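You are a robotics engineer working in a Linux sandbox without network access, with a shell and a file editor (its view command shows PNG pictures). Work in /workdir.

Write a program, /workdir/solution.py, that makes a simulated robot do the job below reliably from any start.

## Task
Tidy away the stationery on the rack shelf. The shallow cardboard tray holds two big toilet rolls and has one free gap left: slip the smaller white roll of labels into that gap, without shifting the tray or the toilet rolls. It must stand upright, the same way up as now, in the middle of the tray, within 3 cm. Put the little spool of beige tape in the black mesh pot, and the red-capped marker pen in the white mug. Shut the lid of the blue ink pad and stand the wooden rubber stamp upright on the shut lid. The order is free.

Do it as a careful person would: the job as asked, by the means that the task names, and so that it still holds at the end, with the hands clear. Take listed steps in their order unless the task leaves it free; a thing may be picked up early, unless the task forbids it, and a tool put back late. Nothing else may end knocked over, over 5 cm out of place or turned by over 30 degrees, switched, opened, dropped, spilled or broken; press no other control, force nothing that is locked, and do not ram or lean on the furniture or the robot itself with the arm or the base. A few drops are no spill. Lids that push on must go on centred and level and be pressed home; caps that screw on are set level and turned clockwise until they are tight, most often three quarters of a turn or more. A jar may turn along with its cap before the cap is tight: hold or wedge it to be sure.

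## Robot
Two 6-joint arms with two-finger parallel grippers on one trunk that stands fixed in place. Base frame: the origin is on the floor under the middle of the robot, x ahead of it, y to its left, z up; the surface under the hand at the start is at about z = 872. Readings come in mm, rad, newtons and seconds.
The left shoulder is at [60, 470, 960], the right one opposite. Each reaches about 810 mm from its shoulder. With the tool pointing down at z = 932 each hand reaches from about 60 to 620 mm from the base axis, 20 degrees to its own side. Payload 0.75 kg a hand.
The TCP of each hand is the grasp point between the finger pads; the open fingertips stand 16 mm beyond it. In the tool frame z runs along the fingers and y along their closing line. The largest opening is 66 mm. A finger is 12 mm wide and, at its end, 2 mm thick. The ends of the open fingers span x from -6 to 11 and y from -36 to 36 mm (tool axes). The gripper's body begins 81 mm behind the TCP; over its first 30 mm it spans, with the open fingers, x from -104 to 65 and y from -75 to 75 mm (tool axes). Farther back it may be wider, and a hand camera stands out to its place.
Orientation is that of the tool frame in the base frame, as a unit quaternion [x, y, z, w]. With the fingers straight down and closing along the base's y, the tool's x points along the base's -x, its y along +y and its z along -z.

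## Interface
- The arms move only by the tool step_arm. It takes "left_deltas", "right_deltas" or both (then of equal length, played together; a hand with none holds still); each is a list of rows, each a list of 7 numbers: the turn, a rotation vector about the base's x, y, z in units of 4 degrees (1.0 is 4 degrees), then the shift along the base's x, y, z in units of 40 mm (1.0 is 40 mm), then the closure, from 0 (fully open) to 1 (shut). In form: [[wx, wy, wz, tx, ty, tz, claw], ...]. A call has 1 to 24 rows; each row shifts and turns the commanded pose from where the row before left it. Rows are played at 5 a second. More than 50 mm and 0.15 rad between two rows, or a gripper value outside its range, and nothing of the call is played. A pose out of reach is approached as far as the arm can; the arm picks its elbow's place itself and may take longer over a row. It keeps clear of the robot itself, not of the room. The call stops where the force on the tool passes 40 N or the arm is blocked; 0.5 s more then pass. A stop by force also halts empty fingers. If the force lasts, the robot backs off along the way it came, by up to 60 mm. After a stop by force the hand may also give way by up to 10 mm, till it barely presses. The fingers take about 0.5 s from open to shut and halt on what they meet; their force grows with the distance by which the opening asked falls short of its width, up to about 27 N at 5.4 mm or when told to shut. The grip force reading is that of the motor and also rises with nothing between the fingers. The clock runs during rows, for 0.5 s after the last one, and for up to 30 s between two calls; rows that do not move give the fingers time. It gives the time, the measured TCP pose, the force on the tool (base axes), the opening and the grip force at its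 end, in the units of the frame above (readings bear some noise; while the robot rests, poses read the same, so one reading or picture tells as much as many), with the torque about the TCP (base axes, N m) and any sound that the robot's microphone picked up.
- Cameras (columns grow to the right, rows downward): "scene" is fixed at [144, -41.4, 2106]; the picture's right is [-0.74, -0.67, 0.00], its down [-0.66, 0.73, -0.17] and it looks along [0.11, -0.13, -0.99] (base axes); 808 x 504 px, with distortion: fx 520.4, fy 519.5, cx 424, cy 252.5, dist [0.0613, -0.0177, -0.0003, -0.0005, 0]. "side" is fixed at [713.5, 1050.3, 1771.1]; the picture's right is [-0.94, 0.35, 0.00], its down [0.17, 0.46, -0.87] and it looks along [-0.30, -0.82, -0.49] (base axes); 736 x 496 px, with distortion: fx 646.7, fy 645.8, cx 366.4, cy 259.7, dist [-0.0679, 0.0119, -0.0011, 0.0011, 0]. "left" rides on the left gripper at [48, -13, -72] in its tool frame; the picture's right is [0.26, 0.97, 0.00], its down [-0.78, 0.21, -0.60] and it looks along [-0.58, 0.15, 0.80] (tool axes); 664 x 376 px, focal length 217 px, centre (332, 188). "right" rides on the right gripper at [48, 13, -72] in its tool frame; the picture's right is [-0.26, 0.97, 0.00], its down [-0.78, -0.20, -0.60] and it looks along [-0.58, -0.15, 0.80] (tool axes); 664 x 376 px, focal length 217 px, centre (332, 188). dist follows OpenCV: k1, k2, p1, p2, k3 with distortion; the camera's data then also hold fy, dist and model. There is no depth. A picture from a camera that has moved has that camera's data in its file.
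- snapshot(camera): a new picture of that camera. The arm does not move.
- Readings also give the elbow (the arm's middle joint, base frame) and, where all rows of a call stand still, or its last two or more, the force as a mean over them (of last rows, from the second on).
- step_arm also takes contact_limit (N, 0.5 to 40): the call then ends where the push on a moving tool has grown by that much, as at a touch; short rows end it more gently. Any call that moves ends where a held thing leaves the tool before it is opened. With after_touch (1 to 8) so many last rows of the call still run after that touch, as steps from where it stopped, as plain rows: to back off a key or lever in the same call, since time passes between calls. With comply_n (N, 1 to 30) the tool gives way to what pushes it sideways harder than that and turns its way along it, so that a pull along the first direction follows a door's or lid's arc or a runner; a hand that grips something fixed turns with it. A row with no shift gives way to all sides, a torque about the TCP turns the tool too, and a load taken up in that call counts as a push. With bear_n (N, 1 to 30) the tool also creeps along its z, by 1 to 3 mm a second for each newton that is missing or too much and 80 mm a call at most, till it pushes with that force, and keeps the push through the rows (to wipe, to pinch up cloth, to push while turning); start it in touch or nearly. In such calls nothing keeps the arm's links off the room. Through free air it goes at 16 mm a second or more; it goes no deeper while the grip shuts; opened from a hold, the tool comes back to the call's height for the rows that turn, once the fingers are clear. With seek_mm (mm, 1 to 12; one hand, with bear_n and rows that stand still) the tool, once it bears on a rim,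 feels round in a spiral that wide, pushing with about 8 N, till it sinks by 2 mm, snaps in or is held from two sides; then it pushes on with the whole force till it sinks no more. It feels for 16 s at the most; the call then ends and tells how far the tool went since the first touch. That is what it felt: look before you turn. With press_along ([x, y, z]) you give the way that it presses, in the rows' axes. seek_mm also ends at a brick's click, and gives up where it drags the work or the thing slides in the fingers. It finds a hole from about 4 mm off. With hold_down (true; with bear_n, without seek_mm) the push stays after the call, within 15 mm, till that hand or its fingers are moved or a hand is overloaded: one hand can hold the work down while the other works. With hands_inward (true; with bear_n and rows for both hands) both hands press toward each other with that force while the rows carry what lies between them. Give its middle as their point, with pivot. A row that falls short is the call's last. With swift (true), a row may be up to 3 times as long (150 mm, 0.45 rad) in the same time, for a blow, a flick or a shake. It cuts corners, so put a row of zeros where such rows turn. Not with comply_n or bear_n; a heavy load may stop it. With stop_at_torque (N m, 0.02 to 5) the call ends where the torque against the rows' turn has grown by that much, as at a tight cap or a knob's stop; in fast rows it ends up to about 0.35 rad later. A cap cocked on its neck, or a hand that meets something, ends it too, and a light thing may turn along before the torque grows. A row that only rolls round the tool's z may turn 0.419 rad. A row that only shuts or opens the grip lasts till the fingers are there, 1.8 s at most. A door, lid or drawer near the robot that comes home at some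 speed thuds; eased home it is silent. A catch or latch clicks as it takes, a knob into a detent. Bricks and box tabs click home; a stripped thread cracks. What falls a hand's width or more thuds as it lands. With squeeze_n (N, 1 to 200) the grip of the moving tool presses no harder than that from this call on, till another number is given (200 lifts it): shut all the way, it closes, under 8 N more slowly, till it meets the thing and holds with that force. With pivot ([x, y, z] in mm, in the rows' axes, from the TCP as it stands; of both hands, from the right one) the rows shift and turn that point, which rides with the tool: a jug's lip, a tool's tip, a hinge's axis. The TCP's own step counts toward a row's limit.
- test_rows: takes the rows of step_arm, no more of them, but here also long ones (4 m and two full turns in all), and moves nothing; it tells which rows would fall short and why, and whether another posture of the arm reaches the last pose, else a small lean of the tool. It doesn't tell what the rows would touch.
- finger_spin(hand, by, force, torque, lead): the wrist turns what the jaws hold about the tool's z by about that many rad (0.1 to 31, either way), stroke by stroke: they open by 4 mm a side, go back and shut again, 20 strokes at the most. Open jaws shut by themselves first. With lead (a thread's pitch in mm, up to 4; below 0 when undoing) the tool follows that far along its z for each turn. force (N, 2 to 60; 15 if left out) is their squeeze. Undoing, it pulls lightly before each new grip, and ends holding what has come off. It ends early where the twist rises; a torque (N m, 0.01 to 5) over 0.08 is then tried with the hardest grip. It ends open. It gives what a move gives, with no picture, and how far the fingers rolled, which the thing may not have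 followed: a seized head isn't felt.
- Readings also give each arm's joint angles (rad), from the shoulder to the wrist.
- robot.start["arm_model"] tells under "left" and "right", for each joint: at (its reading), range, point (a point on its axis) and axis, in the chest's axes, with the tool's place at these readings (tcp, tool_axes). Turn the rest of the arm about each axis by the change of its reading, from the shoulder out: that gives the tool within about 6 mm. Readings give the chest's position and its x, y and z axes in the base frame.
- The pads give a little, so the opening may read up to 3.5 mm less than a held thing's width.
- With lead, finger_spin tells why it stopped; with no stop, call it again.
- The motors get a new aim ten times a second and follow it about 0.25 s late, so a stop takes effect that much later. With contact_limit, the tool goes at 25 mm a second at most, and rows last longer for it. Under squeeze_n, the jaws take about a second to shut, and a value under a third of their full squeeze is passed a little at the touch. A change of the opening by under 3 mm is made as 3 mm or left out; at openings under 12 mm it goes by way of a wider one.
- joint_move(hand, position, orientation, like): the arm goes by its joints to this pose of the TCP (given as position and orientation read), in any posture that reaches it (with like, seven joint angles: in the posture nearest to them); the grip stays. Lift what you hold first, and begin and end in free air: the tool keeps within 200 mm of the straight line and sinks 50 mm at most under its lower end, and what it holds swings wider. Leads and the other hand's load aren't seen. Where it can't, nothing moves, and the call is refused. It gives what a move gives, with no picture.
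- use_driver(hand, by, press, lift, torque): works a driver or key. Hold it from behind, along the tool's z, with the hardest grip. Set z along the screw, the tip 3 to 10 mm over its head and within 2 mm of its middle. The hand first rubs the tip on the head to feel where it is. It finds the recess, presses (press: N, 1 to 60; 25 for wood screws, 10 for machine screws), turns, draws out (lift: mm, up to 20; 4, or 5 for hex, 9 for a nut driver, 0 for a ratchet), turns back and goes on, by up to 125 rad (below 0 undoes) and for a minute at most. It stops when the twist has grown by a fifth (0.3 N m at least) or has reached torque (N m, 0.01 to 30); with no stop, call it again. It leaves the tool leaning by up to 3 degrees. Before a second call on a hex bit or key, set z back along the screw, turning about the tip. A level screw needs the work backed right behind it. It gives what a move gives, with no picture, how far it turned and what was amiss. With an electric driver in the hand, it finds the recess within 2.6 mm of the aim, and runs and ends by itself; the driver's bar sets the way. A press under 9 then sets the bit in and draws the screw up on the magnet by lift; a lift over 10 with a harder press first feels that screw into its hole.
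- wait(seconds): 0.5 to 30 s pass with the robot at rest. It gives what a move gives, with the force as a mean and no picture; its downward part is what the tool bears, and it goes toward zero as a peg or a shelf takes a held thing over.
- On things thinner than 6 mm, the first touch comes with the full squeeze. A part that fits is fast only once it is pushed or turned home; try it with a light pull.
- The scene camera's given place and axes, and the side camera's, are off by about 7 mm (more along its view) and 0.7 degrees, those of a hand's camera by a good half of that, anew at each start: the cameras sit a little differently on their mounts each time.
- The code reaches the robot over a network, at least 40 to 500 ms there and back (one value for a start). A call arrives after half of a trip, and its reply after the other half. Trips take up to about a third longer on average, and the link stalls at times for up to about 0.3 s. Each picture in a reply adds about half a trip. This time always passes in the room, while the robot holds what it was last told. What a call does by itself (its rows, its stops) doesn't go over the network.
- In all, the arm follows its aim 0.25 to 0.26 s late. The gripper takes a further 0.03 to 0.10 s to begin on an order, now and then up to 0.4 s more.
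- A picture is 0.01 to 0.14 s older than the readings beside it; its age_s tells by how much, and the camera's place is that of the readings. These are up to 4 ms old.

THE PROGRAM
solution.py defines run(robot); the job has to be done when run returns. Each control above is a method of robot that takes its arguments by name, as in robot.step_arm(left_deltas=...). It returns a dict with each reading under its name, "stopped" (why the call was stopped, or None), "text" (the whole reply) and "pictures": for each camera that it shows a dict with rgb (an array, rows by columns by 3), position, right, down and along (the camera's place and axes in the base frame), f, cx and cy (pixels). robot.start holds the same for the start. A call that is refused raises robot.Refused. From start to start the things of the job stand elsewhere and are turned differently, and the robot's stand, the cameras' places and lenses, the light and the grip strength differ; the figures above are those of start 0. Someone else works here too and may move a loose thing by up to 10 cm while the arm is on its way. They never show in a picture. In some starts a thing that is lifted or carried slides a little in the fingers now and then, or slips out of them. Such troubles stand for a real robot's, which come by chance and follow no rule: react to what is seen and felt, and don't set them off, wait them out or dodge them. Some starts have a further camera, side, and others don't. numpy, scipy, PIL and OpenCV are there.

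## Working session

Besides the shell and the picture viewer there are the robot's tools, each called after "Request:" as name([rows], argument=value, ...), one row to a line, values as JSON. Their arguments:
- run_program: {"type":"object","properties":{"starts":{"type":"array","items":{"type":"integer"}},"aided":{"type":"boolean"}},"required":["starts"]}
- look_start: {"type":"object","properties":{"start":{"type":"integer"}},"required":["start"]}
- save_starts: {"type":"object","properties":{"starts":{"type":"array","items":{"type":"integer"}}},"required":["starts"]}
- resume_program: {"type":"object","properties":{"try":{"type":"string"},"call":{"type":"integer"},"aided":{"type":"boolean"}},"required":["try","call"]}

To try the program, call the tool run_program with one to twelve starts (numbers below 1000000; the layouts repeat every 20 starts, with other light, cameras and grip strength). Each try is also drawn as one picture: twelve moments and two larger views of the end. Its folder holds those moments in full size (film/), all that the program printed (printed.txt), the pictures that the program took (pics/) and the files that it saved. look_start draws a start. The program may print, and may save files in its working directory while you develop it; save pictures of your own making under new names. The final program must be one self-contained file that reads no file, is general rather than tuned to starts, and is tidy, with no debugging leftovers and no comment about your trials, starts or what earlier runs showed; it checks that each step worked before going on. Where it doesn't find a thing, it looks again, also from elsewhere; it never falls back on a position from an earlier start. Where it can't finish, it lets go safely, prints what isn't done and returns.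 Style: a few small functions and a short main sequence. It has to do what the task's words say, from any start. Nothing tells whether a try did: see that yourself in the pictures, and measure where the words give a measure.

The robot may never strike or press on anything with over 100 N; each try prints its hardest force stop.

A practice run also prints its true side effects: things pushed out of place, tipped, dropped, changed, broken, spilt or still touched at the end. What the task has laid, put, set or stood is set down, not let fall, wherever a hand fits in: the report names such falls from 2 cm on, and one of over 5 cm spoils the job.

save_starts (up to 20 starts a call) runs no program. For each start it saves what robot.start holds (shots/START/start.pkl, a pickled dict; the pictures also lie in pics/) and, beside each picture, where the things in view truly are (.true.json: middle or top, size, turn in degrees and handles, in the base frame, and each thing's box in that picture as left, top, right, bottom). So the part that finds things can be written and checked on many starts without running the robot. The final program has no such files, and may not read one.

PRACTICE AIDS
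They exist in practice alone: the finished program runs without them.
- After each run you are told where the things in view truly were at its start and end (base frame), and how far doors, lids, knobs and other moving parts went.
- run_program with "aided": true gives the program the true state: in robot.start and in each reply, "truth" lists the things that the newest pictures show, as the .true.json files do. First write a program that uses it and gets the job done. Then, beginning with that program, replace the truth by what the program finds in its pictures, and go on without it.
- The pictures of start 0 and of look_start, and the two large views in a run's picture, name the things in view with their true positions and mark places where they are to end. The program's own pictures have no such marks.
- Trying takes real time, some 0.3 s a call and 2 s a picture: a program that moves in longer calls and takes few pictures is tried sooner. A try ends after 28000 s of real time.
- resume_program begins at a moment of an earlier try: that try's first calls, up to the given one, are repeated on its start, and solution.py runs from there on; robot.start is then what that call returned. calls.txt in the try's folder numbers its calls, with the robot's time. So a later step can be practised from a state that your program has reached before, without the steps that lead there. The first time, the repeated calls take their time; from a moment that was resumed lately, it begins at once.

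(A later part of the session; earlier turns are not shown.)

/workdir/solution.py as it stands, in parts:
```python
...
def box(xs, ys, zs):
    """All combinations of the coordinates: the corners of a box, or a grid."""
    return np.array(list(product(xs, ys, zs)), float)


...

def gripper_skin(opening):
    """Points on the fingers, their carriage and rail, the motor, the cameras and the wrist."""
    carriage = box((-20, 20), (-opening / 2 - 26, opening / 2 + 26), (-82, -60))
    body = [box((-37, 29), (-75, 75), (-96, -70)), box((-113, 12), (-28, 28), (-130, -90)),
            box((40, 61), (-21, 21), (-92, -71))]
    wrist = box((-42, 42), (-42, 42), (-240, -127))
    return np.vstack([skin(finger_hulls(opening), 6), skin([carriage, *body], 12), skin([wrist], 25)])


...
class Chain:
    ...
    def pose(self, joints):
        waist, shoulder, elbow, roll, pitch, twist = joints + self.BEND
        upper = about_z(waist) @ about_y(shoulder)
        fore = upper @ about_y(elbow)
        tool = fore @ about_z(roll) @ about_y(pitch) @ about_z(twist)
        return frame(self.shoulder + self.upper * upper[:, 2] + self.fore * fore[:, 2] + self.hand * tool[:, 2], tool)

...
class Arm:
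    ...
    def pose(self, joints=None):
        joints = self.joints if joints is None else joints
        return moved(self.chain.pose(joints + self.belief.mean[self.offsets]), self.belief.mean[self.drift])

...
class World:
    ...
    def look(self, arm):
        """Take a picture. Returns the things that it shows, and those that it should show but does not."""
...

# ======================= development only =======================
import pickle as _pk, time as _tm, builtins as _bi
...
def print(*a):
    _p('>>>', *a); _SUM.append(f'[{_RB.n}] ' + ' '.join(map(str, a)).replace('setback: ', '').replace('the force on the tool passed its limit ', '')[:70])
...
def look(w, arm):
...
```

View /workdir/my/m.png

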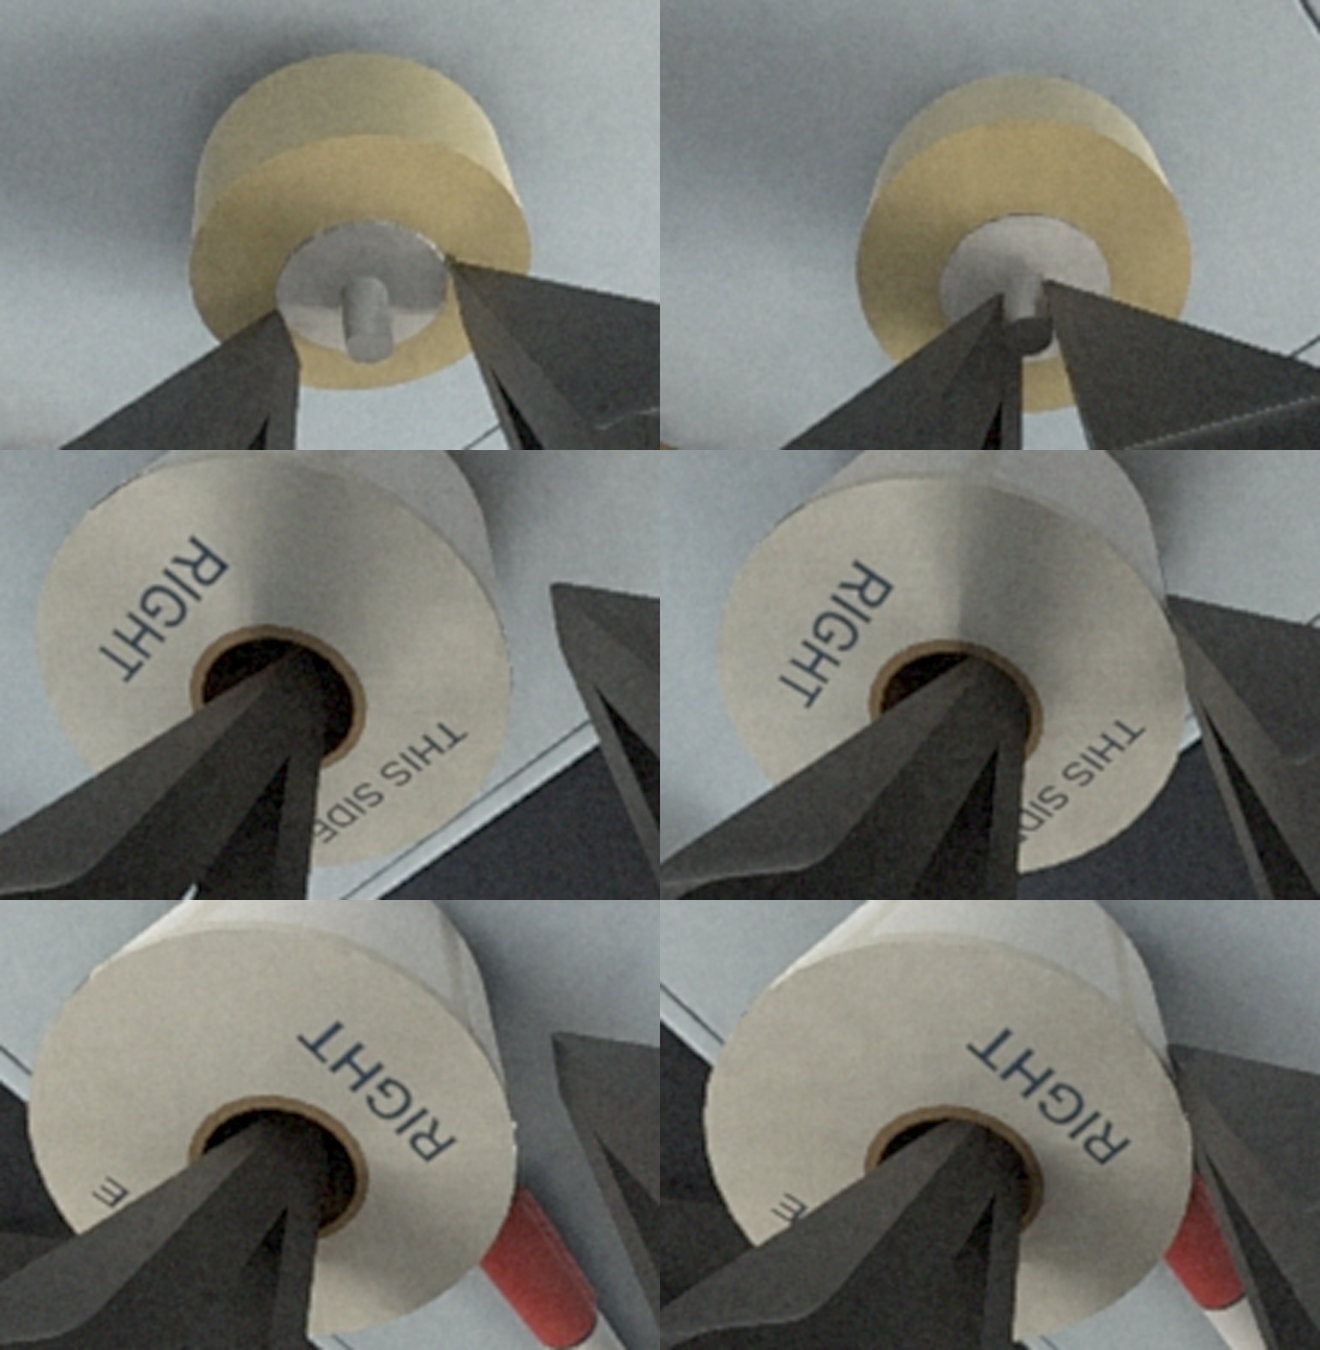

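```bash
cd /workdir && export OMP_NUM_THREADS=1 && cat > replay.py <<'EOF'
"""replay(run, hook): re-runs the run's own solution.py on its log; hook(ns, world, arm, n, truth) after every look. Plans are read from dbg.txt order-independently by recomputation."""
import pickle, sys, numpy as np, glob
np.set_printoptions(precision=1, suppress=True, linewidth=200)
class End(BaseException): pass
def replay(run, hook=None, until=10**9, source=None):
    st, L = pickle.load(open(f'/workdir/runs/{run}/log.pkl', 'rb'))
    src = source or open(f'/workdir/runs/{run}/solution.py').read().split('# ======================= development only')[0]
    ns = {}; exec(compile(src, 'sol', 'exec'), ns)
    class R:
        start = st; n = 0
        class Refused(Exception): pass
        def nxt(s, kind):
            if s.n >= min(until, len(L)): raise End
            k, a, r = L[s.n]; s.n += 1
            assert k == kind, (s.n, k, kind); s.last = r; return r
        def step_arm(s, **k): return s.nxt('step')
        def snapshot(s, camera): return s.nxt('snap')
    rb = R(); look = ns['World'].look; box = {}
    def lk(w, arm):
        box['w'] = w; out = look(w, arm)
        if hook: hook(ns, w, arm, rb.n, {t['name']: t for t in rb.last.get('truth') or []})
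        return out
    ns['World'].look = lk
    try: ns['run'](rb)
    except End: pass
    return ns, box['w']
EOF
cat > r1.py <<'EOF'
from replay import *
def hook(ns,w,arm,n,T):
    for t,top in ((w.labels,52),(w.tape,31)):
        if t.missing: continue
        P=np.linalg.inv(arm.pose())@w.pose(t); p=ns['placed'](P,(0,0,top))
        if np.linalg.norm(p)<45 : print(n,t.name,'held' if t.holder else '    ',p,'axis',P[:3,2]*57,'w',arm.opening)
    if n in (128,130,134,149,153) and '2' in sys.argv[1][-1]:
        c=np.array(T['pen pot']['centre']); pts=ns['placed'](arm.pose(),ns['gripper_skin'](arm.opening)); rel=ns['placed'](np.linalg.inv(w.pose(w.pot)),pts)
        low=rel[:,2]<98; r=np.hypot(*rel[low,:2].T)
        if low.any():
            i=np.where(low)[0][r.argmax()]; print('   pot: max r',r.max(),'at tool',ns['gripper_skin'](arm.opening)[i],rel[i],'TCP',ns['placed'](np.linalg.inv(w.pose(w.pot)),arm.pose()[:3,3]))
replay(sys.argv[1],hook,int(sys.argv[2]))
EOF
(python r1.py 009_start2 154 > my/a.txt; python r1.py 009_start0 80 > my/c.txt) & python r1.py 009_start3 94 > my/b.txt; python r1.py 009_start1 80 > my/d.txt; wait; tail -n 40 my/[a-d].txt
```

```text
==> my/a.txt <==
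setback: the label roll has moved
36 label roll      [  6.  -21.9  30.2] axis [  0.1  -0.4 -57. ] w 38.1
42 label roll      [  6.  -22.3   7.6] axis [  0.4  -0.9 -57. ] w 37.1
45 label roll held [  3.6 -20.5   7.3] axis [ -0.2  -0.  -57. ] w 23.1
setback: the label roll has slipped out of the fingers
setback: the label roll has to be taken again
59 label roll      [  6.4 -21.9  31.4] axis [  0.1   0.  -57. ] w 37.7
63 label roll      [  5.3 -22.3   4.2] axis [  0.1   0.3 -57. ] w 37.4
66 label roll held [  3.7 -20.2   3.4] axis [  0.5   0.9 -57. ] w 24.1
69 label roll held [  3.8 -20.    3.6] axis [  0.7   0.9 -57. ] w 24.1
73 label roll held [  3.7 -19.9   3.7] axis [  0.5   1.2 -57. ] w 24.1
75 label roll held [  3.8 -19.7   3.5] axis [  0.5   1.5 -57. ] w 24.1
77 label roll held [  3.9 -19.7   3.5] axis [  0.6   1.5 -57. ] w 24.1
79 label roll held [  3.8 -20.1   3.6] axis [  0.8   0.7 -57. ] w 24.1
98 tape spool      [ 8.3 -0.6 18.2] axis [-19.3  -0.1 -53.6] w 25.8
setback: the fingers missed the tape spool
116 tape spool      [ 7.2 -0.6 18. ] axis [-10.   -0.3 -56.1] w 25.8
119 tape spool held [ 7.3 -0.5 19. ] axis [ -8.8   0.1 -56.3] w 5.4
122 tape spool held [ 7.8 -0.5 18.7] axis [ -7.2   0.6 -56.5] w 5.4
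125 tape spool held [ 7.9 -0.3 18.2] axis [ -7.3   0.3 -56.5] w 5.4
128 tape spool held [ 7.8 -0.2 18.2] axis [ -6.9  -0.  -56.6] w 5.4
130 tape spool held [ 7.8 -0.3 18.4] axis [ -7.2  -0.2 -56.5] w 5.4
   pot: max r 22.19500800830687 at tool [  7.1 -10.6   0.3] [ -3.2 -22.   97.3] TCP [ -0.6 -11.  103.2]
134 tape spool held [ 7.8 -0.3 18.4] axis [ -7.2  -0.2 -56.5] w 5.4
   pot: max r 58.230997660138584 at tool [ 25.1 -26.  -35.6] [-24.1 -53.   96. ] TCP [  1.9 -12.1  80.9]
setback: stopped in row 6 (right hand): the force on the tool passed its limit at 40 N (the readings are from after the stop); the commanded pose is now the measured one
138 tape spool held [ 8.  -0.4 18.8] axis [ -8.3  -0.1 -56.4] w 5.8
143 tape spool held [ 8.6 -0.4 18.9] axis [-11.   -0.3 -55.9] w 5.8
146 tape spool held [ 8.4 -0.4 18.9] axis [-12.    0.  -55.7] w 5.8
149 tape spool held [ 9.  -0.2 19. ] axis [-10.6   0.6 -56. ] w 5.8
   pot: max r 35.434508670388595 at tool [15.1 14.2 -7.5] [-35.   -5.8  97.9] TCP [-13.8  -0.4 100.9]
153 tape spool held [ 9.   0.1 19.2] axis [-12.8   0.9 -55.5] w 5.8
   pot: max r 54.731516010756074 at tool [ 21.3  24.5 -29.1] [-53.7 -10.6  96.2] TCP [-13.6   2.2  84.8]

==> my/b.txt <==
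setback: the label roll has moved
33 label roll      [  6.  -21.7  29.5] axis [  0.  -0. -57.] w 38.1
39 label roll      [  4.6 -23.5   1.7] axis [ -0.3   0.5 -57. ] w 38.1
42 label roll held [  3.2 -20.4   1.9] axis [ -1.    0.8 -57. ] w 24.6
46 label roll held [  4.9 -19.6   5.3] axis [ -0.8   2.7 -56.9] w 23.4
49 label roll held [  5.  -19.2   5.5] axis [ -1.2   3.6 -56.9] w 23.4
51 label roll held [  4.8 -19.4   5.6] axis [ -1.5   3.5 -56.9] w 23.4
53 label roll held [  4.8 -19.5   5.8] axis [ -1.6   3.3 -56.9] w 23.4
55 label roll held [  4.7 -19.7   5.8] axis [ -1.9   2.8 -56.9] w 23.4
76 tape spool      [ 9.5 -0.  18.8] axis [-28.6  -0.2 -49.3] w 26.1
79 tape spool held [ 8.9 -0.1 18.3] axis [-29.3  -0.3 -48.9] w 5.7
82 tape spool held [12.1  0.1 21.6] axis [-29.5   0.4 -48.8] w 6.0
86 tape spool held [12.  -0.  21.9] axis [-30.7   0.5 -48. ] w 6.0
90 tape spool held [11.9  0.  22.1] axis [-31.2   0.4 -47.7] w 6.0
93 tape spool held [12.  0. 22.] axis [-30.7   0.4 -48. ] w 6.0
setback: the tape spool has slipped out of the fingers
setback: the tape spool has to be taken again

==> my/c.txt <==
25 label roll      [ 4.6 21.7 33. ] axis [  0.5  -0.  -57. ] w 38.1
31 label roll      [ 5.4 21.7  5.2] axis [  0.1   0.2 -57. ] w 38.1
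34 label roll held [ 3.9 20.   5.1] axis [  0.2  -0.2 -57. ] w 24.3
37 label roll held [ 4.3 19.5  4.9] axis [  0.7  -0.9 -57. ] w 24.3
40 label roll held [ 3.9 20.   5.1] axis [  0.2  -0.2 -57. ] w 24.3
42 label roll held [ 3.8 20.1  5. ] axis [  0.1  -0.  -57. ] w 24.3
45 label roll held [ 3.9 19.9  5. ] axis [  0.2  -0.2 -57. ] w 24.3
47 label roll held [ 3.8 19.9  5.1] axis [  0.2  -0.2 -57. ] w 24.3
64 tape spool      [21.6 -1.3 38.6] axis [-28.6   0.2 -49.3] w 25.9
68 tape spool      [ 9.6  0.7 18.3] axis [-28.6   0.3 -49.3] w 26.2
71 tape spool held [ 9.4 -0.2 18.7] axis [-29.   -1.  -49.1] w 5.7
74 tape spool held [ 9.7 -0.1 18.5] axis [-27.7  -0.3 -49.8] w 5.7
79 tape spool held [ 9.7 -0.1 18.2] axis [-28.6   0.3 -49.3] w 5.7

==> my/d.txt <==
26 label roll      [  7.1 -20.1  31. ] axis [  0.2  -0.  -57. ] w 38.0
32 label roll      [  6.4 -22.    7.2] axis [  0.3   0.2 -57. ] w 39.0
35 label roll held [  4.3 -20.4   7.3] axis [  1.2   1.3 -57. ] w 23.1
38 label roll held [  4.2 -20.5   7.5] axis [  1.1   0.9 -57. ] w 23.1
41 label roll held [  4.1 -20.4   7.6] axis [  0.9   1.  -57. ] w 23.0
43 label roll held [  4.2 -20.2   7.5] axis [  0.9   1.2 -57. ] w 23.0
45 label roll held [  4.3 -20.1   7.4] axis [  0.8   1.3 -57. ] w 23.0
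47 label roll held [  4.3 -20.4   7.5] axis [  1.    0.7 -57. ] w 23.0
66 tape spool      [ 9.3  0.3 19.4] axis [-28.5   0.1 -49.4] w 26.0
69 tape spool held [ 8.9 -0.3 19.5] axis [-28.6   0.1 -49.3] w 5.9
72 tape spool held [ 8.9 -0.2 19.3] axis [-28.    0.3 -49.6] w 5.9
76 tape spool held [ 9.1 -0.2 18.8] axis [-28.3   0.6 -49.5] w 5.9
79 tape spool held [ 9.1 -0.2 18.8] axis [-28.3   0.6 -49.4] w 5.9
```

```bash
cd /workdir && ls && wc -l src/*.py
```

```text
__pycache__
bench.py
build.sh
cal1.py
cal2.py
cal3.py
cal4.py
dbg_tail.py
dev.py
ed.py
fr.py
fr2.py
fr3.py
fr4.py
id1.py
id2.py
id3.py
id4.py
my
off.py
pics
plot.py
probe_head.py
r1.py
replay.py
runs
shots
solution.py
src
start0
t1.py
t2.py
t3.py
t4.py
t5.py
t6.py
t7.py
t8.py
t9.py
tr.py
  243 src/a_shapes.py
  138 src/b1_vision.py
   32 src/b2_filter.py
   76 src/c_arm_model.py
  146 src/d_arm.py
  194 src/e_world.py
  161 src/f_handling.py
  149 src/g_job.py
 1139 total
```

```bash
cd /workdir && cat src/a_shapes.py src/b1_vision.py
```

```text
"""Tidy the stationery on the rack shelf.

Each thing is a small 3-D model whose outlines are fitted to the hand cameras' pictures. One Kalman
filter holds the places of the things and the errors of the arms, so moves are planned in true
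coordinates. Lengths are in mm, poses are 4 x 4 matrices.
"""
from dataclasses import dataclass
from itertools import product

import cv2
import numpy as np
from scipy.linalg import block_diag
from scipy.optimize import differential_evolution
from scipy.spatial import ConvexHull
from scipy.spatial.transform import Rotation

SHELF = 872.0
WORK_AREA = np.array([(160, -760), (735, 330)])
UP = np.array([0.0, 0.0, 1.0])
DEG = np.pi / 180


# ---------------------------------------------------------------- geometry

def spin(vector):
    return cv2.Rodrigues(np.asarray(vector, float))[0]


def about_x(angle):
    return spin((angle, 0, 0))


def about_y(angle):
    return spin((0, angle, 0))


def about_z(angle):
    return spin((0, 0, angle))


def frame(position=(0, 0, 0), axes=np.eye(3)):
    pose = np.eye(4)
    pose[:3, :3], pose[:3, 3] = axes, position
    return pose


def placed(pose, points):
    return np.asarray(points, float) @ pose[:3, :3].T + pose[:3, 3]


def shifted(pose, shift):
    return frame(pose[:3, 3] + shift, pose[:3, :3])


def between(start, goal):
    """Shift and rotation vector that lead from one pose to the other."""
    turn = Rotation.from_matrix(goal[:3, :3] @ start[:3, :3].T).as_rotvec()
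    return np.r_[goal[:3, 3] - start[:3, 3], turn]


def moved(pose, twist):
    return frame(pose[:3, 3] + twist[:3], spin(twist[3:]) @ pose[:3, :3])


def unit(vector):
    return vector / (np.linalg.norm(vector, axis=-1, keepdims=True) + 1e-9)


def box(xs, ys, zs):
    """All combinations of the coordinates: the corners of a box, or a grid."""
    return np.array(list(product(xs, ys, zs)), float)


def lathe(*rings, count=40):
    """Corners of a round body given as (radius, height) rings."""
    angles = np.arange(count) * 2 * np.pi / count
    return np.array([(r * np.cos(a), r * np.sin(a), z) for r, z in rings for a in angles])


def disc(radius, top):
    return lathe((radius, top - 0.2), (radius, top))


def rod(radius, start, end):
    """Corners of a round rod that lies on the shelf along x."""
    return lathe((radius, start), (radius, end), count=20)[:, ::-1] + (0, 0, PEN_AXIS)


def skin(hulls, spacing):
    """Points all over the surfaces of convex bodies."""
    weights = np.array([(i, j, 14 - i - j) for i in range(15) for j in range(15 - i)]) / 14
    points = np.vstack([*hulls, *((weights @ c[ConvexHull(c).simplices]).reshape(-1, 3) for c in hulls)])
    return points[np.unique(points // spacing, axis=0, return_index=True)[1]]


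# ---------------------------------------------------------------- models

def tint(rgb):
    """Log brightness, yellowness and redness; their differences hardly depend on the light."""
    mix = np.float32([[0.13, 0.5, 1.0], [0.13, 0.5, -1.0], [0.13, -1.0, 0.0]])
    return np.log(np.asarray(rgb, np.float32) + 20) @ mix


STEEL, PAPER, GREY, BLACK = (110, 120, 127), (170, 173, 171), (94, 96, 93), (46, 47, 50)
CORE, CARD, WOOD, BEIGE = (45, 37, 27), (83, 69, 51), (120, 101, 80), (149, 140, 104)
RED, BLUE, INK = (131, 61, 61), (27, 37, 73), (24, 25, 28)
PEN_AXIS = 8.75
LID_ANGLES = (0, 8, 20, 35, 50, 65, 80, 100, 115, 130)


class Part:
    """A convex piece of a thing. A clear part hides nothing; an unlined one shows no outline of its own."""

    def __init__(self, corners, colour, clear=False, lined=True):
        self.corners, self.tint, self.clear, self.lined = corners, tint(colour), clear, lined
        self.planes = np.unique(ConvexHull(corners).equations.round(4), axis=0)
        self.centre = corners.mean(0)
        self.reach = np.linalg.norm(corners - self.centre, axis=1).max()

    def depth(self, eye, rays):
        """How far along each ray the part is met; infinite for a miss."""
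        depths, aim = np.full(len(rays), np.inf), self.centre - eye
        close = (rays @ aim) ** 2 > (aim @ aim - self.reach ** 2) * np.einsum('ij,ij->i', rays, rays)
        if close.any():
            slope = self.planes[:, :3] @ rays[close].T + 1e-9
            crossing = -(self.planes[:, :3] @ eye + self.planes[:, 3])[:, None] / slope
            near = np.where(slope < 0, crossing, 0).max(0)
            depths[close] = np.where(near < np.where(slope > 0, crossing, np.inf).min(0), near, np.inf)
        return depths


class Thing:
    """A rigid model with its origin on the shelf.

    `clarity` is the support that a picture of it usually gives. A thing that is not round has `yaws` to try,
    and its first part's colour at the height `key`. `toppled` lists how it may lie once it has been disturbed.
    `solids` and `hollow` tell where a hand cannot go."""

    def __init__(self, name, parts, clarity=0.8, yaws=(0,), key=None, toppled=(), solids=None, hollow=None):
        self.name, self.parts, self.clarity, self.key = name, parts, clarity, key
        self.rests = [(np.eye(4), yaws)] + [(pose, range(0, 360, 15)) for pose in toppled]
        self.solids, self.hollow, self.forms = solids, hollow, [parts]
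        self.base = self.slot = self.holder = None
        self.missing, self.stowed = True, False

    def hulls(self):
        return [part.corners for part in self.solids or self.parts]

    def distance(self, points):
        """Distance of points, given in the thing's frame, from its material."""
        gaps = np.min([(p.planes[:, :3] @ points.T + p.planes[:, 3:]).max(0) for p in self.solids or self.parts], 0)
        if self.hollow:
            radius, floor = self.hollow
            gaps = np.maximum(gaps, np.minimum(radius - np.hypot(*points[:, :2].T), points[:, 2] - floor))
        return gaps


def toilet_roll():
    body = Part(lathe((56, 4), (56, 100), (55.4, 101.8)), PAPER)
    floor = Part(lathe((88, 0), (88, 4), count=12), CARD, lined=False)
    return Thing('toilet roll', [body, Part(disc(20.3, 102), CORE), floor], 0.68, solids=[body])


def label_roll():
    return Thing('label roll', [Part(lathe((33.2, 0), (33.2, 51.8)), PAPER), Part(disc(11.6, 52), CORE)], 0.75)


def tape_spool():
    pin = Part(lathe((3.9, 0), (3.9, 42), count=12), PAPER)
    parts = [Part(lathe((25, 11), (25, 30.6)), BEIGE), Part(disc(12.9, 31), PAPER), pin]
    return Thing('tape spool', parts, 0.82, toppled=[frame((0, 14, 1.8), about_x(27.5 * DEG))])


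def pen_pot():
    foot, rim = Part(lathe((39.6, 0), (39.6, 9)), BLACK), Part(lathe((40.1, 91.5), (40.1, 98)), BLACK, clear=True)
    return Thing('mesh pot', [foot, rim], 0.62, solids=[Part(lathe((40, 0), (40, 98)), BLACK)], hollow=(37.5, 5))


def mug():
    body = Part(lathe((35, 0), (38, 6), (39.4, 94.8)), PAPER)
    any_handle = Part(lathe((50, 20), (77, 45), (77, 70), (60, 86), count=16), PAPER)
    return Thing('mug', [body, Part(disc(35.7, 95), GREY)], 0.52, solids=[body, any_handle], hollow=(34.5, 10))


def marker_pen():
    """The origin is under the middle of the cap, and x points to the tail."""
    parts = [Part(rod(8.6, -23, 24.4), RED), Part(rod(8.25, 24.4, 103.4), PAPER), Part(rod(8, 103.4, 110.6), RED)]
    return Thing('marker pen', parts, yaws=range(0, 360, 5), key=PEN_AXIS)


def rubber_stamp():
    block = np.vstack([box((-30.2, 30.2), (-14.3, 14.3), (3, 15.5)), box((-29, 29), (-13, 13), [17])])
    knob = lathe((7.6, 38), (13, 51), (15.2, 57), (15.5, 62), (14.5, 67.5), (11, 72.5), (4.6, 76.8), count=20)
    neck = lathe((7, 17), (7.6, 38), count=12)
    return Thing('stamp', [Part(c, WOOD) for c in (block, knob, neck)], yaws=range(0, 180, 15), key=62,
                 toppled=[frame((0, 62, 14.3), about_x(89 * DEG))])


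def lid_frame(angle):
    """The ink pad's hinge runs along x; the shut lid points from it along -y."""
    return frame((0, 36, 9), about_x(-angle * DEG))


def ink_pad_parts(angle):
    return [Part(box((-54.5, 54.5), (-36, 36), (0, 8.5)), BLUE),
            Part(placed(lid_frame(angle), box((-54.5, 54.5), (-71.7, 0.5), (0, 6))), BLUE)]


def ink_pad():
    forms = [ink_pad_parts(angle) for angle in LID_ANGLES]
    pad = Thing('ink pad', forms[LID_ANGLES.index(100)], yaws=range(0, 360, 8), key=9)
    pad.forms = forms
    return pad


def cardboard_tray():
    walls = [box(xs, ys, (0, 30)) for xs, ys in (((-150, 150), (-80, -77)), ((-150, 150), (77, 80)),
                                                 ((-150, -147), (-80, 80)), ((147, 150), (-80, 80)))]
    return Thing('tray', [Part(c, CARD) for c in walls + [box((-150, 150), (-80, 80), (0, 4))]])


def rack():
    """The goods at the back of the shelf and the rack's sides."""
    zones = (((635, 900), (-400, 500), (0, 108)), ((550, 900), (130, 500), (0, 108)),
             ((100, 900), (-900, -765), (0, 400)), ((100, 900), (535, 700), (0, 400)))
    return Thing('rack', [Part(box(*zone), STEEL) for zone in zones])


def finger_hulls(opening):
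    """The tips, shafts and roots of the two fingers, in the tool frame."""
    sections = [(16, (0.4, 10.2), (-0.45, 1.15)), (-6, (-7.4, 14.7), (1.7, 10.6)), (-27, (-20, 20), (3.5, 21)),
                (-42, (-27, 29), (4.5, 25)), (-60, (-20, 24), (5.5, 27))]
    return [np.vstack([box(xs, side * (opening / 2 + np.array(ys)), [z]) for z, xs, ys in sections[a:b]])
            for a, b in ((0, 2), (1, 3), (2, 5)) for side in (-1, 1)]


def gripper_skin(opening):
    """Points on the fingers, their carriage and rail, the motor, the cameras and the wrist."""
    carriage = box((-20, 20), (-opening / 2 - 26, opening / 2 + 26), (-82, -60))
    body = [box((-37, 29), (-75, 75), (-96, -70)), box((-113, 12), (-28, 28), (-130, -90)),
            box((40, 61), (-21, 21), (-92, -71))]
    wrist = box((-42, 42), (-42, 42), (-240, -127))
    return np.vstack([skin(finger_hulls(opening), 6), skin([carriage, *body], 12), skin([wrist], 25)])


# ---------------------------------------------------------------- pictures

class View:
    """A hand camera's picture. All points and poses given to it are in the camera's frame."""

    def __init__(self, picture):
        tints = cv2.GaussianBlur(tint(picture['rgb']), (0, 0), 0.7)
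        self.image = np.dstack([tints, np.ones_like(tints[..., 0])])
        self.focal, self.centre = picture['f'], np.array([picture['cx'], picture['cy']]) - 0.5

    def pixels(self, points):
        return points[..., :2] / np.maximum(points[..., 2:], 3) * self.focal + self.centre

    def rays(self, pixels):
        return np.c_[(pixels - self.centre) / self.focal, np.ones(len(pixels))]

    def cover(self, hulls):
        free = np.ones(self.image.shape[:2], np.uint8)
        for corners in hulls:
            cv2.fillConvexPoly(free, cv2.convexHull(self.pixels(corners).astype(np.int32)), 0)
        self.image[..., 3] = cv2.erode(free, np.ones((5, 5)))

    def at(self, pixels):
        """The tints at these pixels, and whether they are in free view."""
        values = cv2.remap(self.image, pixels.astype(np.float32), None, cv2.INTER_LINEAR)
        return values[..., :3], values[..., 3] > 0.99

    def contrast(self, pixels, normals, width):
        (inside, free), (outside, also_free) = self.at(pixels - width * normals), self.at(pixels + width * normals)
        return inside - outside, free & also_free

    def area(self, corners, colour):
        """How many square mm of a colour show within the outline of a convex body."""
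        region = np.zeros(self.image.shape[:2], np.uint8)
        cv2.fillConvexPoly(region, cv2.convexHull(self.pixels(corners).astype(np.int32)), 1)
        hues = self.image[region * self.image[..., 3] > 0][:, 1:3] - tint(STEEL)[1:]
        count = np.sum(likeness(hues, (tint(colour) - tint(STEEL))[1:]) > 0.85)
        return count * (corners[:, 2].mean() / self.focal) ** 2


def likeness(seen, expected):
    """1 for equal contrasts, 0 for unrelated ones, -1 for opposite ones."""
    size = np.einsum('...i,...i', seen, seen) + np.einsum('...i,...i', expected, expected)
    return 2 * np.einsum('...i,...i', seen, expected) / (size + 0.001)


def first_hits(rays, scene):
    """The depth and the tint of the first opaque part on each ray."""
    nearest, tints = np.full(len(rays), np.inf), np.tile(tint(STEEL), (len(rays), 1))
    for thing, pose in scene:
        eye, local = -pose[:3, 3] @ pose[:3, :3], rays @ pose[:3, :3]
        for part in thing.parts:
            if not part.clear:
                depth = part.depth(eye, local)
                tints[depth < nearest] = part.tint
                nearest = np.minimum(nearest, depth)
    return nearest, tints


def silhouette(view, corners, spacing=3.0):
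    """Points along the outline of a convex body, and the outline's outward normals in the picture."""
    order = cv2.convexHull(view.pixels(corners).astype(np.float32), returnPoints=False).ravel()
    ring = corners[np.r_[order, order[0]]]
    lengths = np.r_[0, np.cumsum(np.linalg.norm(np.diff(ring, axis=0), axis=1))]
    stations = np.arange(spacing / 2, lengths[-1], spacing)
    points = np.stack([np.interp(stations, lengths, column) for column in ring.T], 1)
    along = unit(np.diff(view.pixels(ring), axis=0))[np.searchsorted(lengths, stations) - 1]
    return points, along[:, ::-1] * (1, -1)


class Outline:
    """The edges that a thing would show at a pose, among other things."""

    def __init__(self, view, thing, pose, others=()):
        parts = [part for part in thing.parts if part.lined]
        pieces = [silhouette(view, placed(pose, part.corners)) for part in parts]
        points, normals = (np.vstack(column) for column in zip(*pieces))
        tints = np.repeat([part.tint for part in parts], [len(p) for p, _ in pieces], 0)
        outside = view.rays(view.pixels(points) + 0.8 * normals)
        depth, behind = first_hits(outside, [(thing, pose)])
        own = (depth > points[:, 2] - 3) & (np.abs(tints - behind).sum(1) > 0.03)
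        self.size = max(own.sum(), 1)
        depth, behind = first_hits(outside[own], [(thing, pose), *others])
        shown = (depth > points[own, 2] - 3) & (points[own, 2] > 15)
        self.view, self.points, self.normals = view, points[own][shown], normals[own][shown]
        self.contrasts = (tints[own] - behind)[shown]

    def support(self, shifts=np.zeros((1, 3)), width=2.0):
        """For each shift: how well the picture bears the outline out, and the share of it in view."""
        if not len(self.points):
            return np.zeros((2, len(shifts)))
        width = np.hypot(width, 0.8 * self.view.focal / self.points[:, 2:])
        seen, free = self.view.contrast(self.view.pixels(self.points + shifts[:, None]), self.normals, width)
        count, match = free.sum(1), likeness(seen, self.contrasts)
        return (match * np.abs(match) * free).sum(1) / (count + 0.05 * self.size), count / self.size

    def offsets(self, reach):
        """How many pixels along its normal each point's edge lies, and how far that can be trusted."""
        steps = np.arange(-reach - 1, reach + 1.1, 0.5)
        normals = self.normals[:, None]
        pixels = self.view.pixels(self.points)[:, None] + steps[:, None] * normals
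        slope = np.linalg.norm(self.view.contrast(pixels, normals, 0.7)[0] * (2, 1, 1), axis=2)
        seen, free = self.view.contrast(pixels, normals, 1.8)
        before, here, after = slope[:, :-2], slope[:, 1:-1], slope[:, 2:]
        quality = (likeness(seen, self.contrasts[:, None]).clip(0) + 0.3) * np.minimum(slope / 0.12, 1) * free
        quality = quality[:, 1:-1] * (here >= before) * (here > after)
        best = np.arange(len(quality)), np.argmax(quality * np.exp(-0.5 * (steps[1:-1] / reach) ** 2), 1)
        fine = 0.25 * (before - after)[best] / np.minimum((before - 2 * here + after)[best], -1e-6)
        return steps[1:-1][best[1]] + np.clip(fine, -0.5, 0.5), quality[best] / 1.3

    def gradients(self, origin):
        """Pixels that each point moves along its normal for a twist of the thing about `origin`."""
        depth = self.points[:, 2:]
        slant = -(self.normals * self.points[:, :2]).sum(1, keepdims=True) / depth
        by_shift = np.c_[self.normals, slant] * self.view.focal / depth
        return np.c_[by_shift, np.cross(self.points - origin, by_shift)]


def fit_outline(view, thing, pose, spread, others, start):
    """Fit a thing's pose, expected at `pose` with covariance `spread`, from `start` on.

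    Returns the twist from `pose` to the fit and the information that the picture gives about it."""
    twist, information = between(pose, start), np.zeros((6, 6))
    for reach in (7, 5, 3, 2, 2):
        now = moved(pose, twist)
        outline = Outline(view, thing, now, others)
        if len(outline.points) < 8:
            break
        (offsets, trust), gradients = outline.offsets(reach), outline.gradients(now[:3, 3])
        offsets = offsets + gradients @ twist
        noise = np.hypot(1.2, 0.8 * view.focal / outline.points[:, 2])
        for scale in (1, 0.5, 0.3):
            weights = trust / noise ** 2 / (1 + ((offsets - gradients @ twist) / (scale * reach)) ** 2)
            information = gradients.T @ (gradients * weights[:, None])
            twist = np.linalg.solve(np.eye(6) + spread @ information, spread @ gradients.T @ (weights * offsets))
    return twist, information
```

```bash
cd /workdir && cat src/b2_filter.py src/c_arm_model.py src/d_arm.py
```

```text
class Filter:
    """Kalman filter over slots of six numbers."""

    def __init__(self):
        self.mean, self.cov = np.zeros(0), np.zeros((0, 0))

    def add(self, cov):
        self.mean, self.cov = np.r_[self.mean, np.zeros(6)], block_diag(self.cov, cov)
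        return slice(len(self.mean) - 6, len(self.mean))

    def fade(self, slot, keep, sigma):
        """Keep a share of what is known about a slot, whose spread is otherwise `sigma`."""
        self.mean[slot] *= keep
        self.cov[slot] *= keep
        self.cov[:, slot] *= keep
        self.cov[slot, slot] += np.diag((1 - keep ** 2) * np.square(sigma))

    def jacobian(self, pose_of, slots):
        base, matrix = pose_of(), np.zeros((6, len(self.mean)))
        for i in np.r_[slots]:
            self.mean[i] += 1e-4
            matrix[:, i] = between(base, pose_of()) / 1e-4
            self.mean[i] -= 1e-4
        return matrix

    def update(self, jacobian, spread, twist, information):
        gain = self.cov @ jacobian.T
        self.mean += gain @ np.linalg.solve(spread, twist)
        self.cov -= gain @ np.linalg.solve(np.eye(6) + information @ spread, information) @ gain.T
        self.cov = (self.cov + self.cov.T) / 2


# ---------------------------------------------------------------- arms

class Setback(Exception):
    """A step went wrong and has to be tried again."""


def succeeds(action, *arguments):
    try:
        action(*arguments)
    except Setback as setback:
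        print('setback:', setback)
        return False
    return True


def tool_axes(heading, tilt=0.0, roll=0.0):
    """The fingers point down, tilted toward the heading."""
    return about_z(heading) @ about_y(np.pi - tilt) @ about_z(roll)


def camera_pose(picture):
    axes = np.array([picture['right'], picture['down'], picture['along']]).T
    return frame(picture['position'], Rotation.from_matrix(axes).as_matrix())


class Chain:
    """Kinematics of one arm: waist, shoulder, elbow and a wrist of roll, pitch and roll."""

    RANGE = np.array([(-2.0, -1.6, 0.3, -2.6, 0.35, -2.92), (2.0, 1.17, 3.0, 2.6, 2.12, 2.92)])
    BEND = np.array([0, 0.196, -0.196, 0, 0, 0])

    def __init__(self, model, chest):
        shoulder, elbow, wrist, tcp = np.array([model['point'][i] for i in (1, 3, 5)] + [model['tcp']])
        self.shoulder = shoulder + chest
        self.upper, self.fore, self.hand = np.linalg.norm([elbow - shoulder, wrist - elbow, tcp - wrist], axis=1)

    def pose(self, joints):
        waist, shoulder, elbow, roll, pitch, twist = joints + self.BEND
        upper = about_z(waist) @ about_y(shoulder)
        fore = upper @ about_y(elbow)
        tool = fore @ about_z(roll) @ about_y(pitch) @ about_z(twist)
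        return frame(self.shoulder + self.upper * upper[:, 2] + self.fore * fore[:, 2] + self.hand * tool[:, 2], tool)

    def to_wrist(self, pose):
        return pose[:3, 3] - self.hand * pose[:3, 2] - self.shoulder

    def joints(self, pose):
        """The elbow-up joint angles for a pose; out of reach, the elbow is straight."""
        x, y, z = self.to_wrist(pose)
        cosine = (x * x + y * y + z * z - self.upper ** 2 - self.fore ** 2) / (2 * self.upper * self.fore)
        waist, elbow = np.arctan2(y, x), np.arccos(min(cosine, 1))
        shoulder = np.arctan2(np.hypot(x, y), z) - np.arctan2(self.fore * np.sin(elbow),
                                                              self.upper + self.fore * np.cos(elbow))
        wrist = (about_z(waist) @ about_y(shoulder + elbow)).T @ pose[:3, :3]
        return np.array([waist, shoulder, elbow, np.arctan2(wrist[1, 2], wrist[0, 2]),
                         np.arccos(np.clip(wrist[2, 2], -1, 1)), np.arctan2(wrist[2, 1], -wrist[2, 0])]) - self.BEND

    def dead_band(self, joints):
        """How far the command leads each joint when it falls and when it rises; friction grows with the load."""
        shoulder = 0.7 + 0.003 * np.hypot(*self.to_wrist(self.pose(joints))[:2])
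        return np.array([(-0.12, -shoulder, -0.65, -0.12, -0.15, -0.15), (0.12, 0, 0, 0.12, 0.15, 0.15)]) * DEG

    def overreach(self, pose):
        return np.linalg.norm(self.to_wrist(pose)) - (self.upper + self.fore - 14)

    def within_reach(self, pose):
        """The pose, leaned outward about the TCP as far as it takes to reach it."""
        for _ in range(6):
            if self.overreach(pose) < 0.2:
                break
            lever = np.cross(pose[:3, 2], unit(self.to_wrist(pose)))
            angle = min(self.overreach(pose) / (self.hand * np.linalg.norm(lever) + 1), 0.3)
            pose = moved(pose, np.r_[0, 0, 0, angle * unit(lever)])
        return pose


class Arm:
    """An arm that is asked for true poses: it allows for its joints' offsets and dead bands."""

    OFFSETS = np.array([1.5, 1.5, 2, 4, 4, 4]) * DEG
    DRIFT = np.array([2, 2, 2, 0.35 * DEG, 0.35 * DEG, 0.35 * DEG])
    MOUNT = np.array([4, 4, 4, 0.3 * DEG, 0.3 * DEG, 0.3 * DEG])
    WIDE, ALOFT = 66.0, SHELF + 125

    def __init__(self, robot, side, belief):
        self.robot, self.side, self.belief = robot, side, belief
        model, chest = robot.start['arm_model'][side], np.array(robot.start['chest position'])
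        self.chain = Chain(model, chest)
        tool = frame(chest + model['tcp'], Rotation.from_matrix(np.transpose(model['tool_axes'])).as_matrix())
        self.nominal_mount = np.linalg.inv(tool) @ camera_pose(robot.start['pictures'][side])
        self.home = frame(self.chain.shoulder + (230, 0, 190), tool_axes(0))
        self.joints, self.opening = self.chain.joints(tool), robot.start[side + '_grip_width']
        self.wind_up, self.closure, self.calibrations, self.load = np.zeros(6), 0.0, 0, None
        self.offsets = belief.add(self.offset_spread())
        self.drift, self.mount = belief.add(np.diag(self.DRIFT ** 2)), belief.add(np.diag(self.MOUNT ** 2))
        hulls = finger_hulls(self.opening)
        self.fingers = Thing('fingers', [Part(c, INK, lined=i < 2) for i, c in enumerate(hulls[:4])], 1.1)
        self.fingers.base, self.fingers.slot, self.fingers.holder = np.eye(4), belief.add(np.zeros((6, 6))), self

    def offset_spread(self):
        """The joints may be off by degrees, but in such a way that the TCP stays within millimetres."""
        working = np.array([0, 0.4, 1.2, 0, 1.5, 0])
        levers = np.array([between(self.chain.pose(working), self.chain.pose(working + step))[:3] / 1e-3
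                           for step in 1e-3 * np.eye(6)])
        return np.linalg.inv(np.diag(self.OFFSETS ** -2) + levers @ levers.T / 4 ** 2)

    def pose(self, joints=None):
        joints = self.joints if joints is None else joints
        return moved(self.chain.pose(joints + self.belief.mean[self.offsets]), self.belief.mean[self.drift])

    def solve(self, pose):
        return self.chain.joints(moved(pose, -self.belief.mean[self.drift])) - self.belief.mean[self.offsets]

    def lens(self):
        """The camera's pose in the tool frame."""
        return moved(self.nominal_mount, self.belief.mean[self.mount])

    def camera(self):
        return self.pose() @ self.lens()

    def grasp(self):
        """The tool's pose in the frame of the thing that it holds."""
        return np.linalg.inv(moved(self.load.base, self.belief.mean[self.load.slot]))

    def note(self, reading):
        """Take in a new reading of the tool's pose."""
        travel = np.linalg.norm(between(self.chain.pose(self.joints), reading) * (1, 1, 1, 150, 150, 150))
        self.belief.fade(self.drift, np.exp(-travel / 250), self.DRIFT)
        self.joints = self.chain.joints(reading)

    def view(self):
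        picture = self.robot.snapshot(camera=self.side)['pictures'][self.side]
        self.note(camera_pose(picture) @ np.linalg.inv(self.nominal_mount))
        return View(picture)

    def play(self, rows, **options):
        for first in range(0, len(rows), 24):
            try:
                reply = self.robot.step_arm(**{self.side + '_deltas': rows[first:first + 24]}, **options)
            except self.robot.Refused as refusal:
                raise Setback(refusal) from None
            axes = Rotation.from_quat(reply[self.side + '_orientation']).as_matrix()
            self.note(frame(reply[self.side + '_position'], axes))
            self.opening = reply[self.side + '_grip_width']
            if reply['stopped']:
                self.wind_up = np.zeros(6)
            if self.load and self.closure == 1 and self.opening < 2.5:
                lost, self.load = self.load, None
                lost.base, lost.holder, lost.missing = self.pose() @ lost.base, None, True
                raise Setback(f'the {lost.name} has slipped out of the fingers')
            if reply['stopped']:
                raise Setback(reply['stopped'])

    def follow(self, poses):
        """Pass through poses; each joint's command leads it by its dead band."""
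        rows, aim = [], self.chain.pose(self.joints + self.wind_up)
        targets = np.array([self.solve(pose) for pose in poses])
        changes = np.diff([self.joints, *targets], axis=0)
        if np.abs(changes).max() > 1:
            raise Setback('the way would flip the wrist')
        for joints, change in zip(targets, changes):
            low, high = self.chain.dead_band(joints)
            self.wind_up = np.clip(self.wind_up + change * (high - low) / (0.08 * DEG), low, high)
            twist = between(aim, self.chain.pose(joints + self.wind_up))
            count = int(max(np.linalg.norm(twist[:3]) / 42, np.linalg.norm(twist[3:]) / 0.14)) + 1
            rows += count * [[*(twist[3:] / (4 * DEG * count)), *(twist[:3] / (40 * count)), self.closure]]
            aim = moved(aim, twist)
        self.play(rows + [[0, 0, 0, 0, 0, 0, self.closure]])

    def grip(self, opening):
        self.closure = 1 - opening / self.WIDE
        self.play(2 * [[0, 0, 0, 0, 0, 0, self.closure]])

    def line(self, goal, pace=20):
        """Go straight, by `pace` mm a row."""
        start = self.pose()
        twist = between(start, goal)
        count = int(np.linalg.norm(twist * (1, 1, 1, 150, 150, 150)) / pace) + 1
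        self.follow([self.chain.within_reach(moved(start, twist * (k + 1) / count)) for k in range(count)])

    def settle(self, goal, pace=20, tolerance=1.3):
        """Go straight, then take up what the joints' friction has left."""
        for _ in range(3):
            self.line(goal, pace)
            if np.linalg.norm(between(self.pose(), self.chain.within_reach(goal))[:3]) < tolerance:
                break

    def land(self, goal):
        """Come down to a pose; the last millimetres are the most exact when they are gone separately."""
        self.settle(shifted(goal, 15 * UP), 20, 2)
        self.line(shifted(goal, 6 * UP), 6)
        self.settle(goal, 4)

    def outer_points(self):
        points = [*finger_hulls(self.opening), box((-113, 61), (-28, 28), [-90]), box((-37, 29), (-75, 75), [-70])]
        if self.load:
            points.append(placed(np.linalg.inv(self.grasp()), np.vstack(self.load.hulls())))
        return np.vstack(points)

    def aloft(self, pose):
        """The pose, raised till hand and load pass over everything on the shelf."""
        points = self.outer_points()
        for _ in range(3):
            pose = self.chain.within_reach(shifted(pose, max(self.ALOFT - placed(pose, points)[:, 2].min(), 0) * UP))
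        return pose

    def travel(self, goal):
        """Rise, then swing over to the place above the goal."""
        if self.aloft(self.pose())[2, 3] > self.pose()[2, 3] + 8:
            self.line(self.aloft(self.pose()))
        end = self.solve(self.aloft(goal))
        count = int(np.abs((end - self.joints) / (0.06, 0.07, 0.1, 0.12, 0.12, 0.13)).max() + 0.9)
        if count:
            self.follow([self.aloft(self.pose(joints)) for joints in np.linspace(self.joints, end, count + 1)[1:]])

    def withdraw(self):
        """Rise clear of everything and open the fingers wide."""
        self.travel(self.pose())
        if self.closure and not self.load:
            self.grip(self.WIDE)
```

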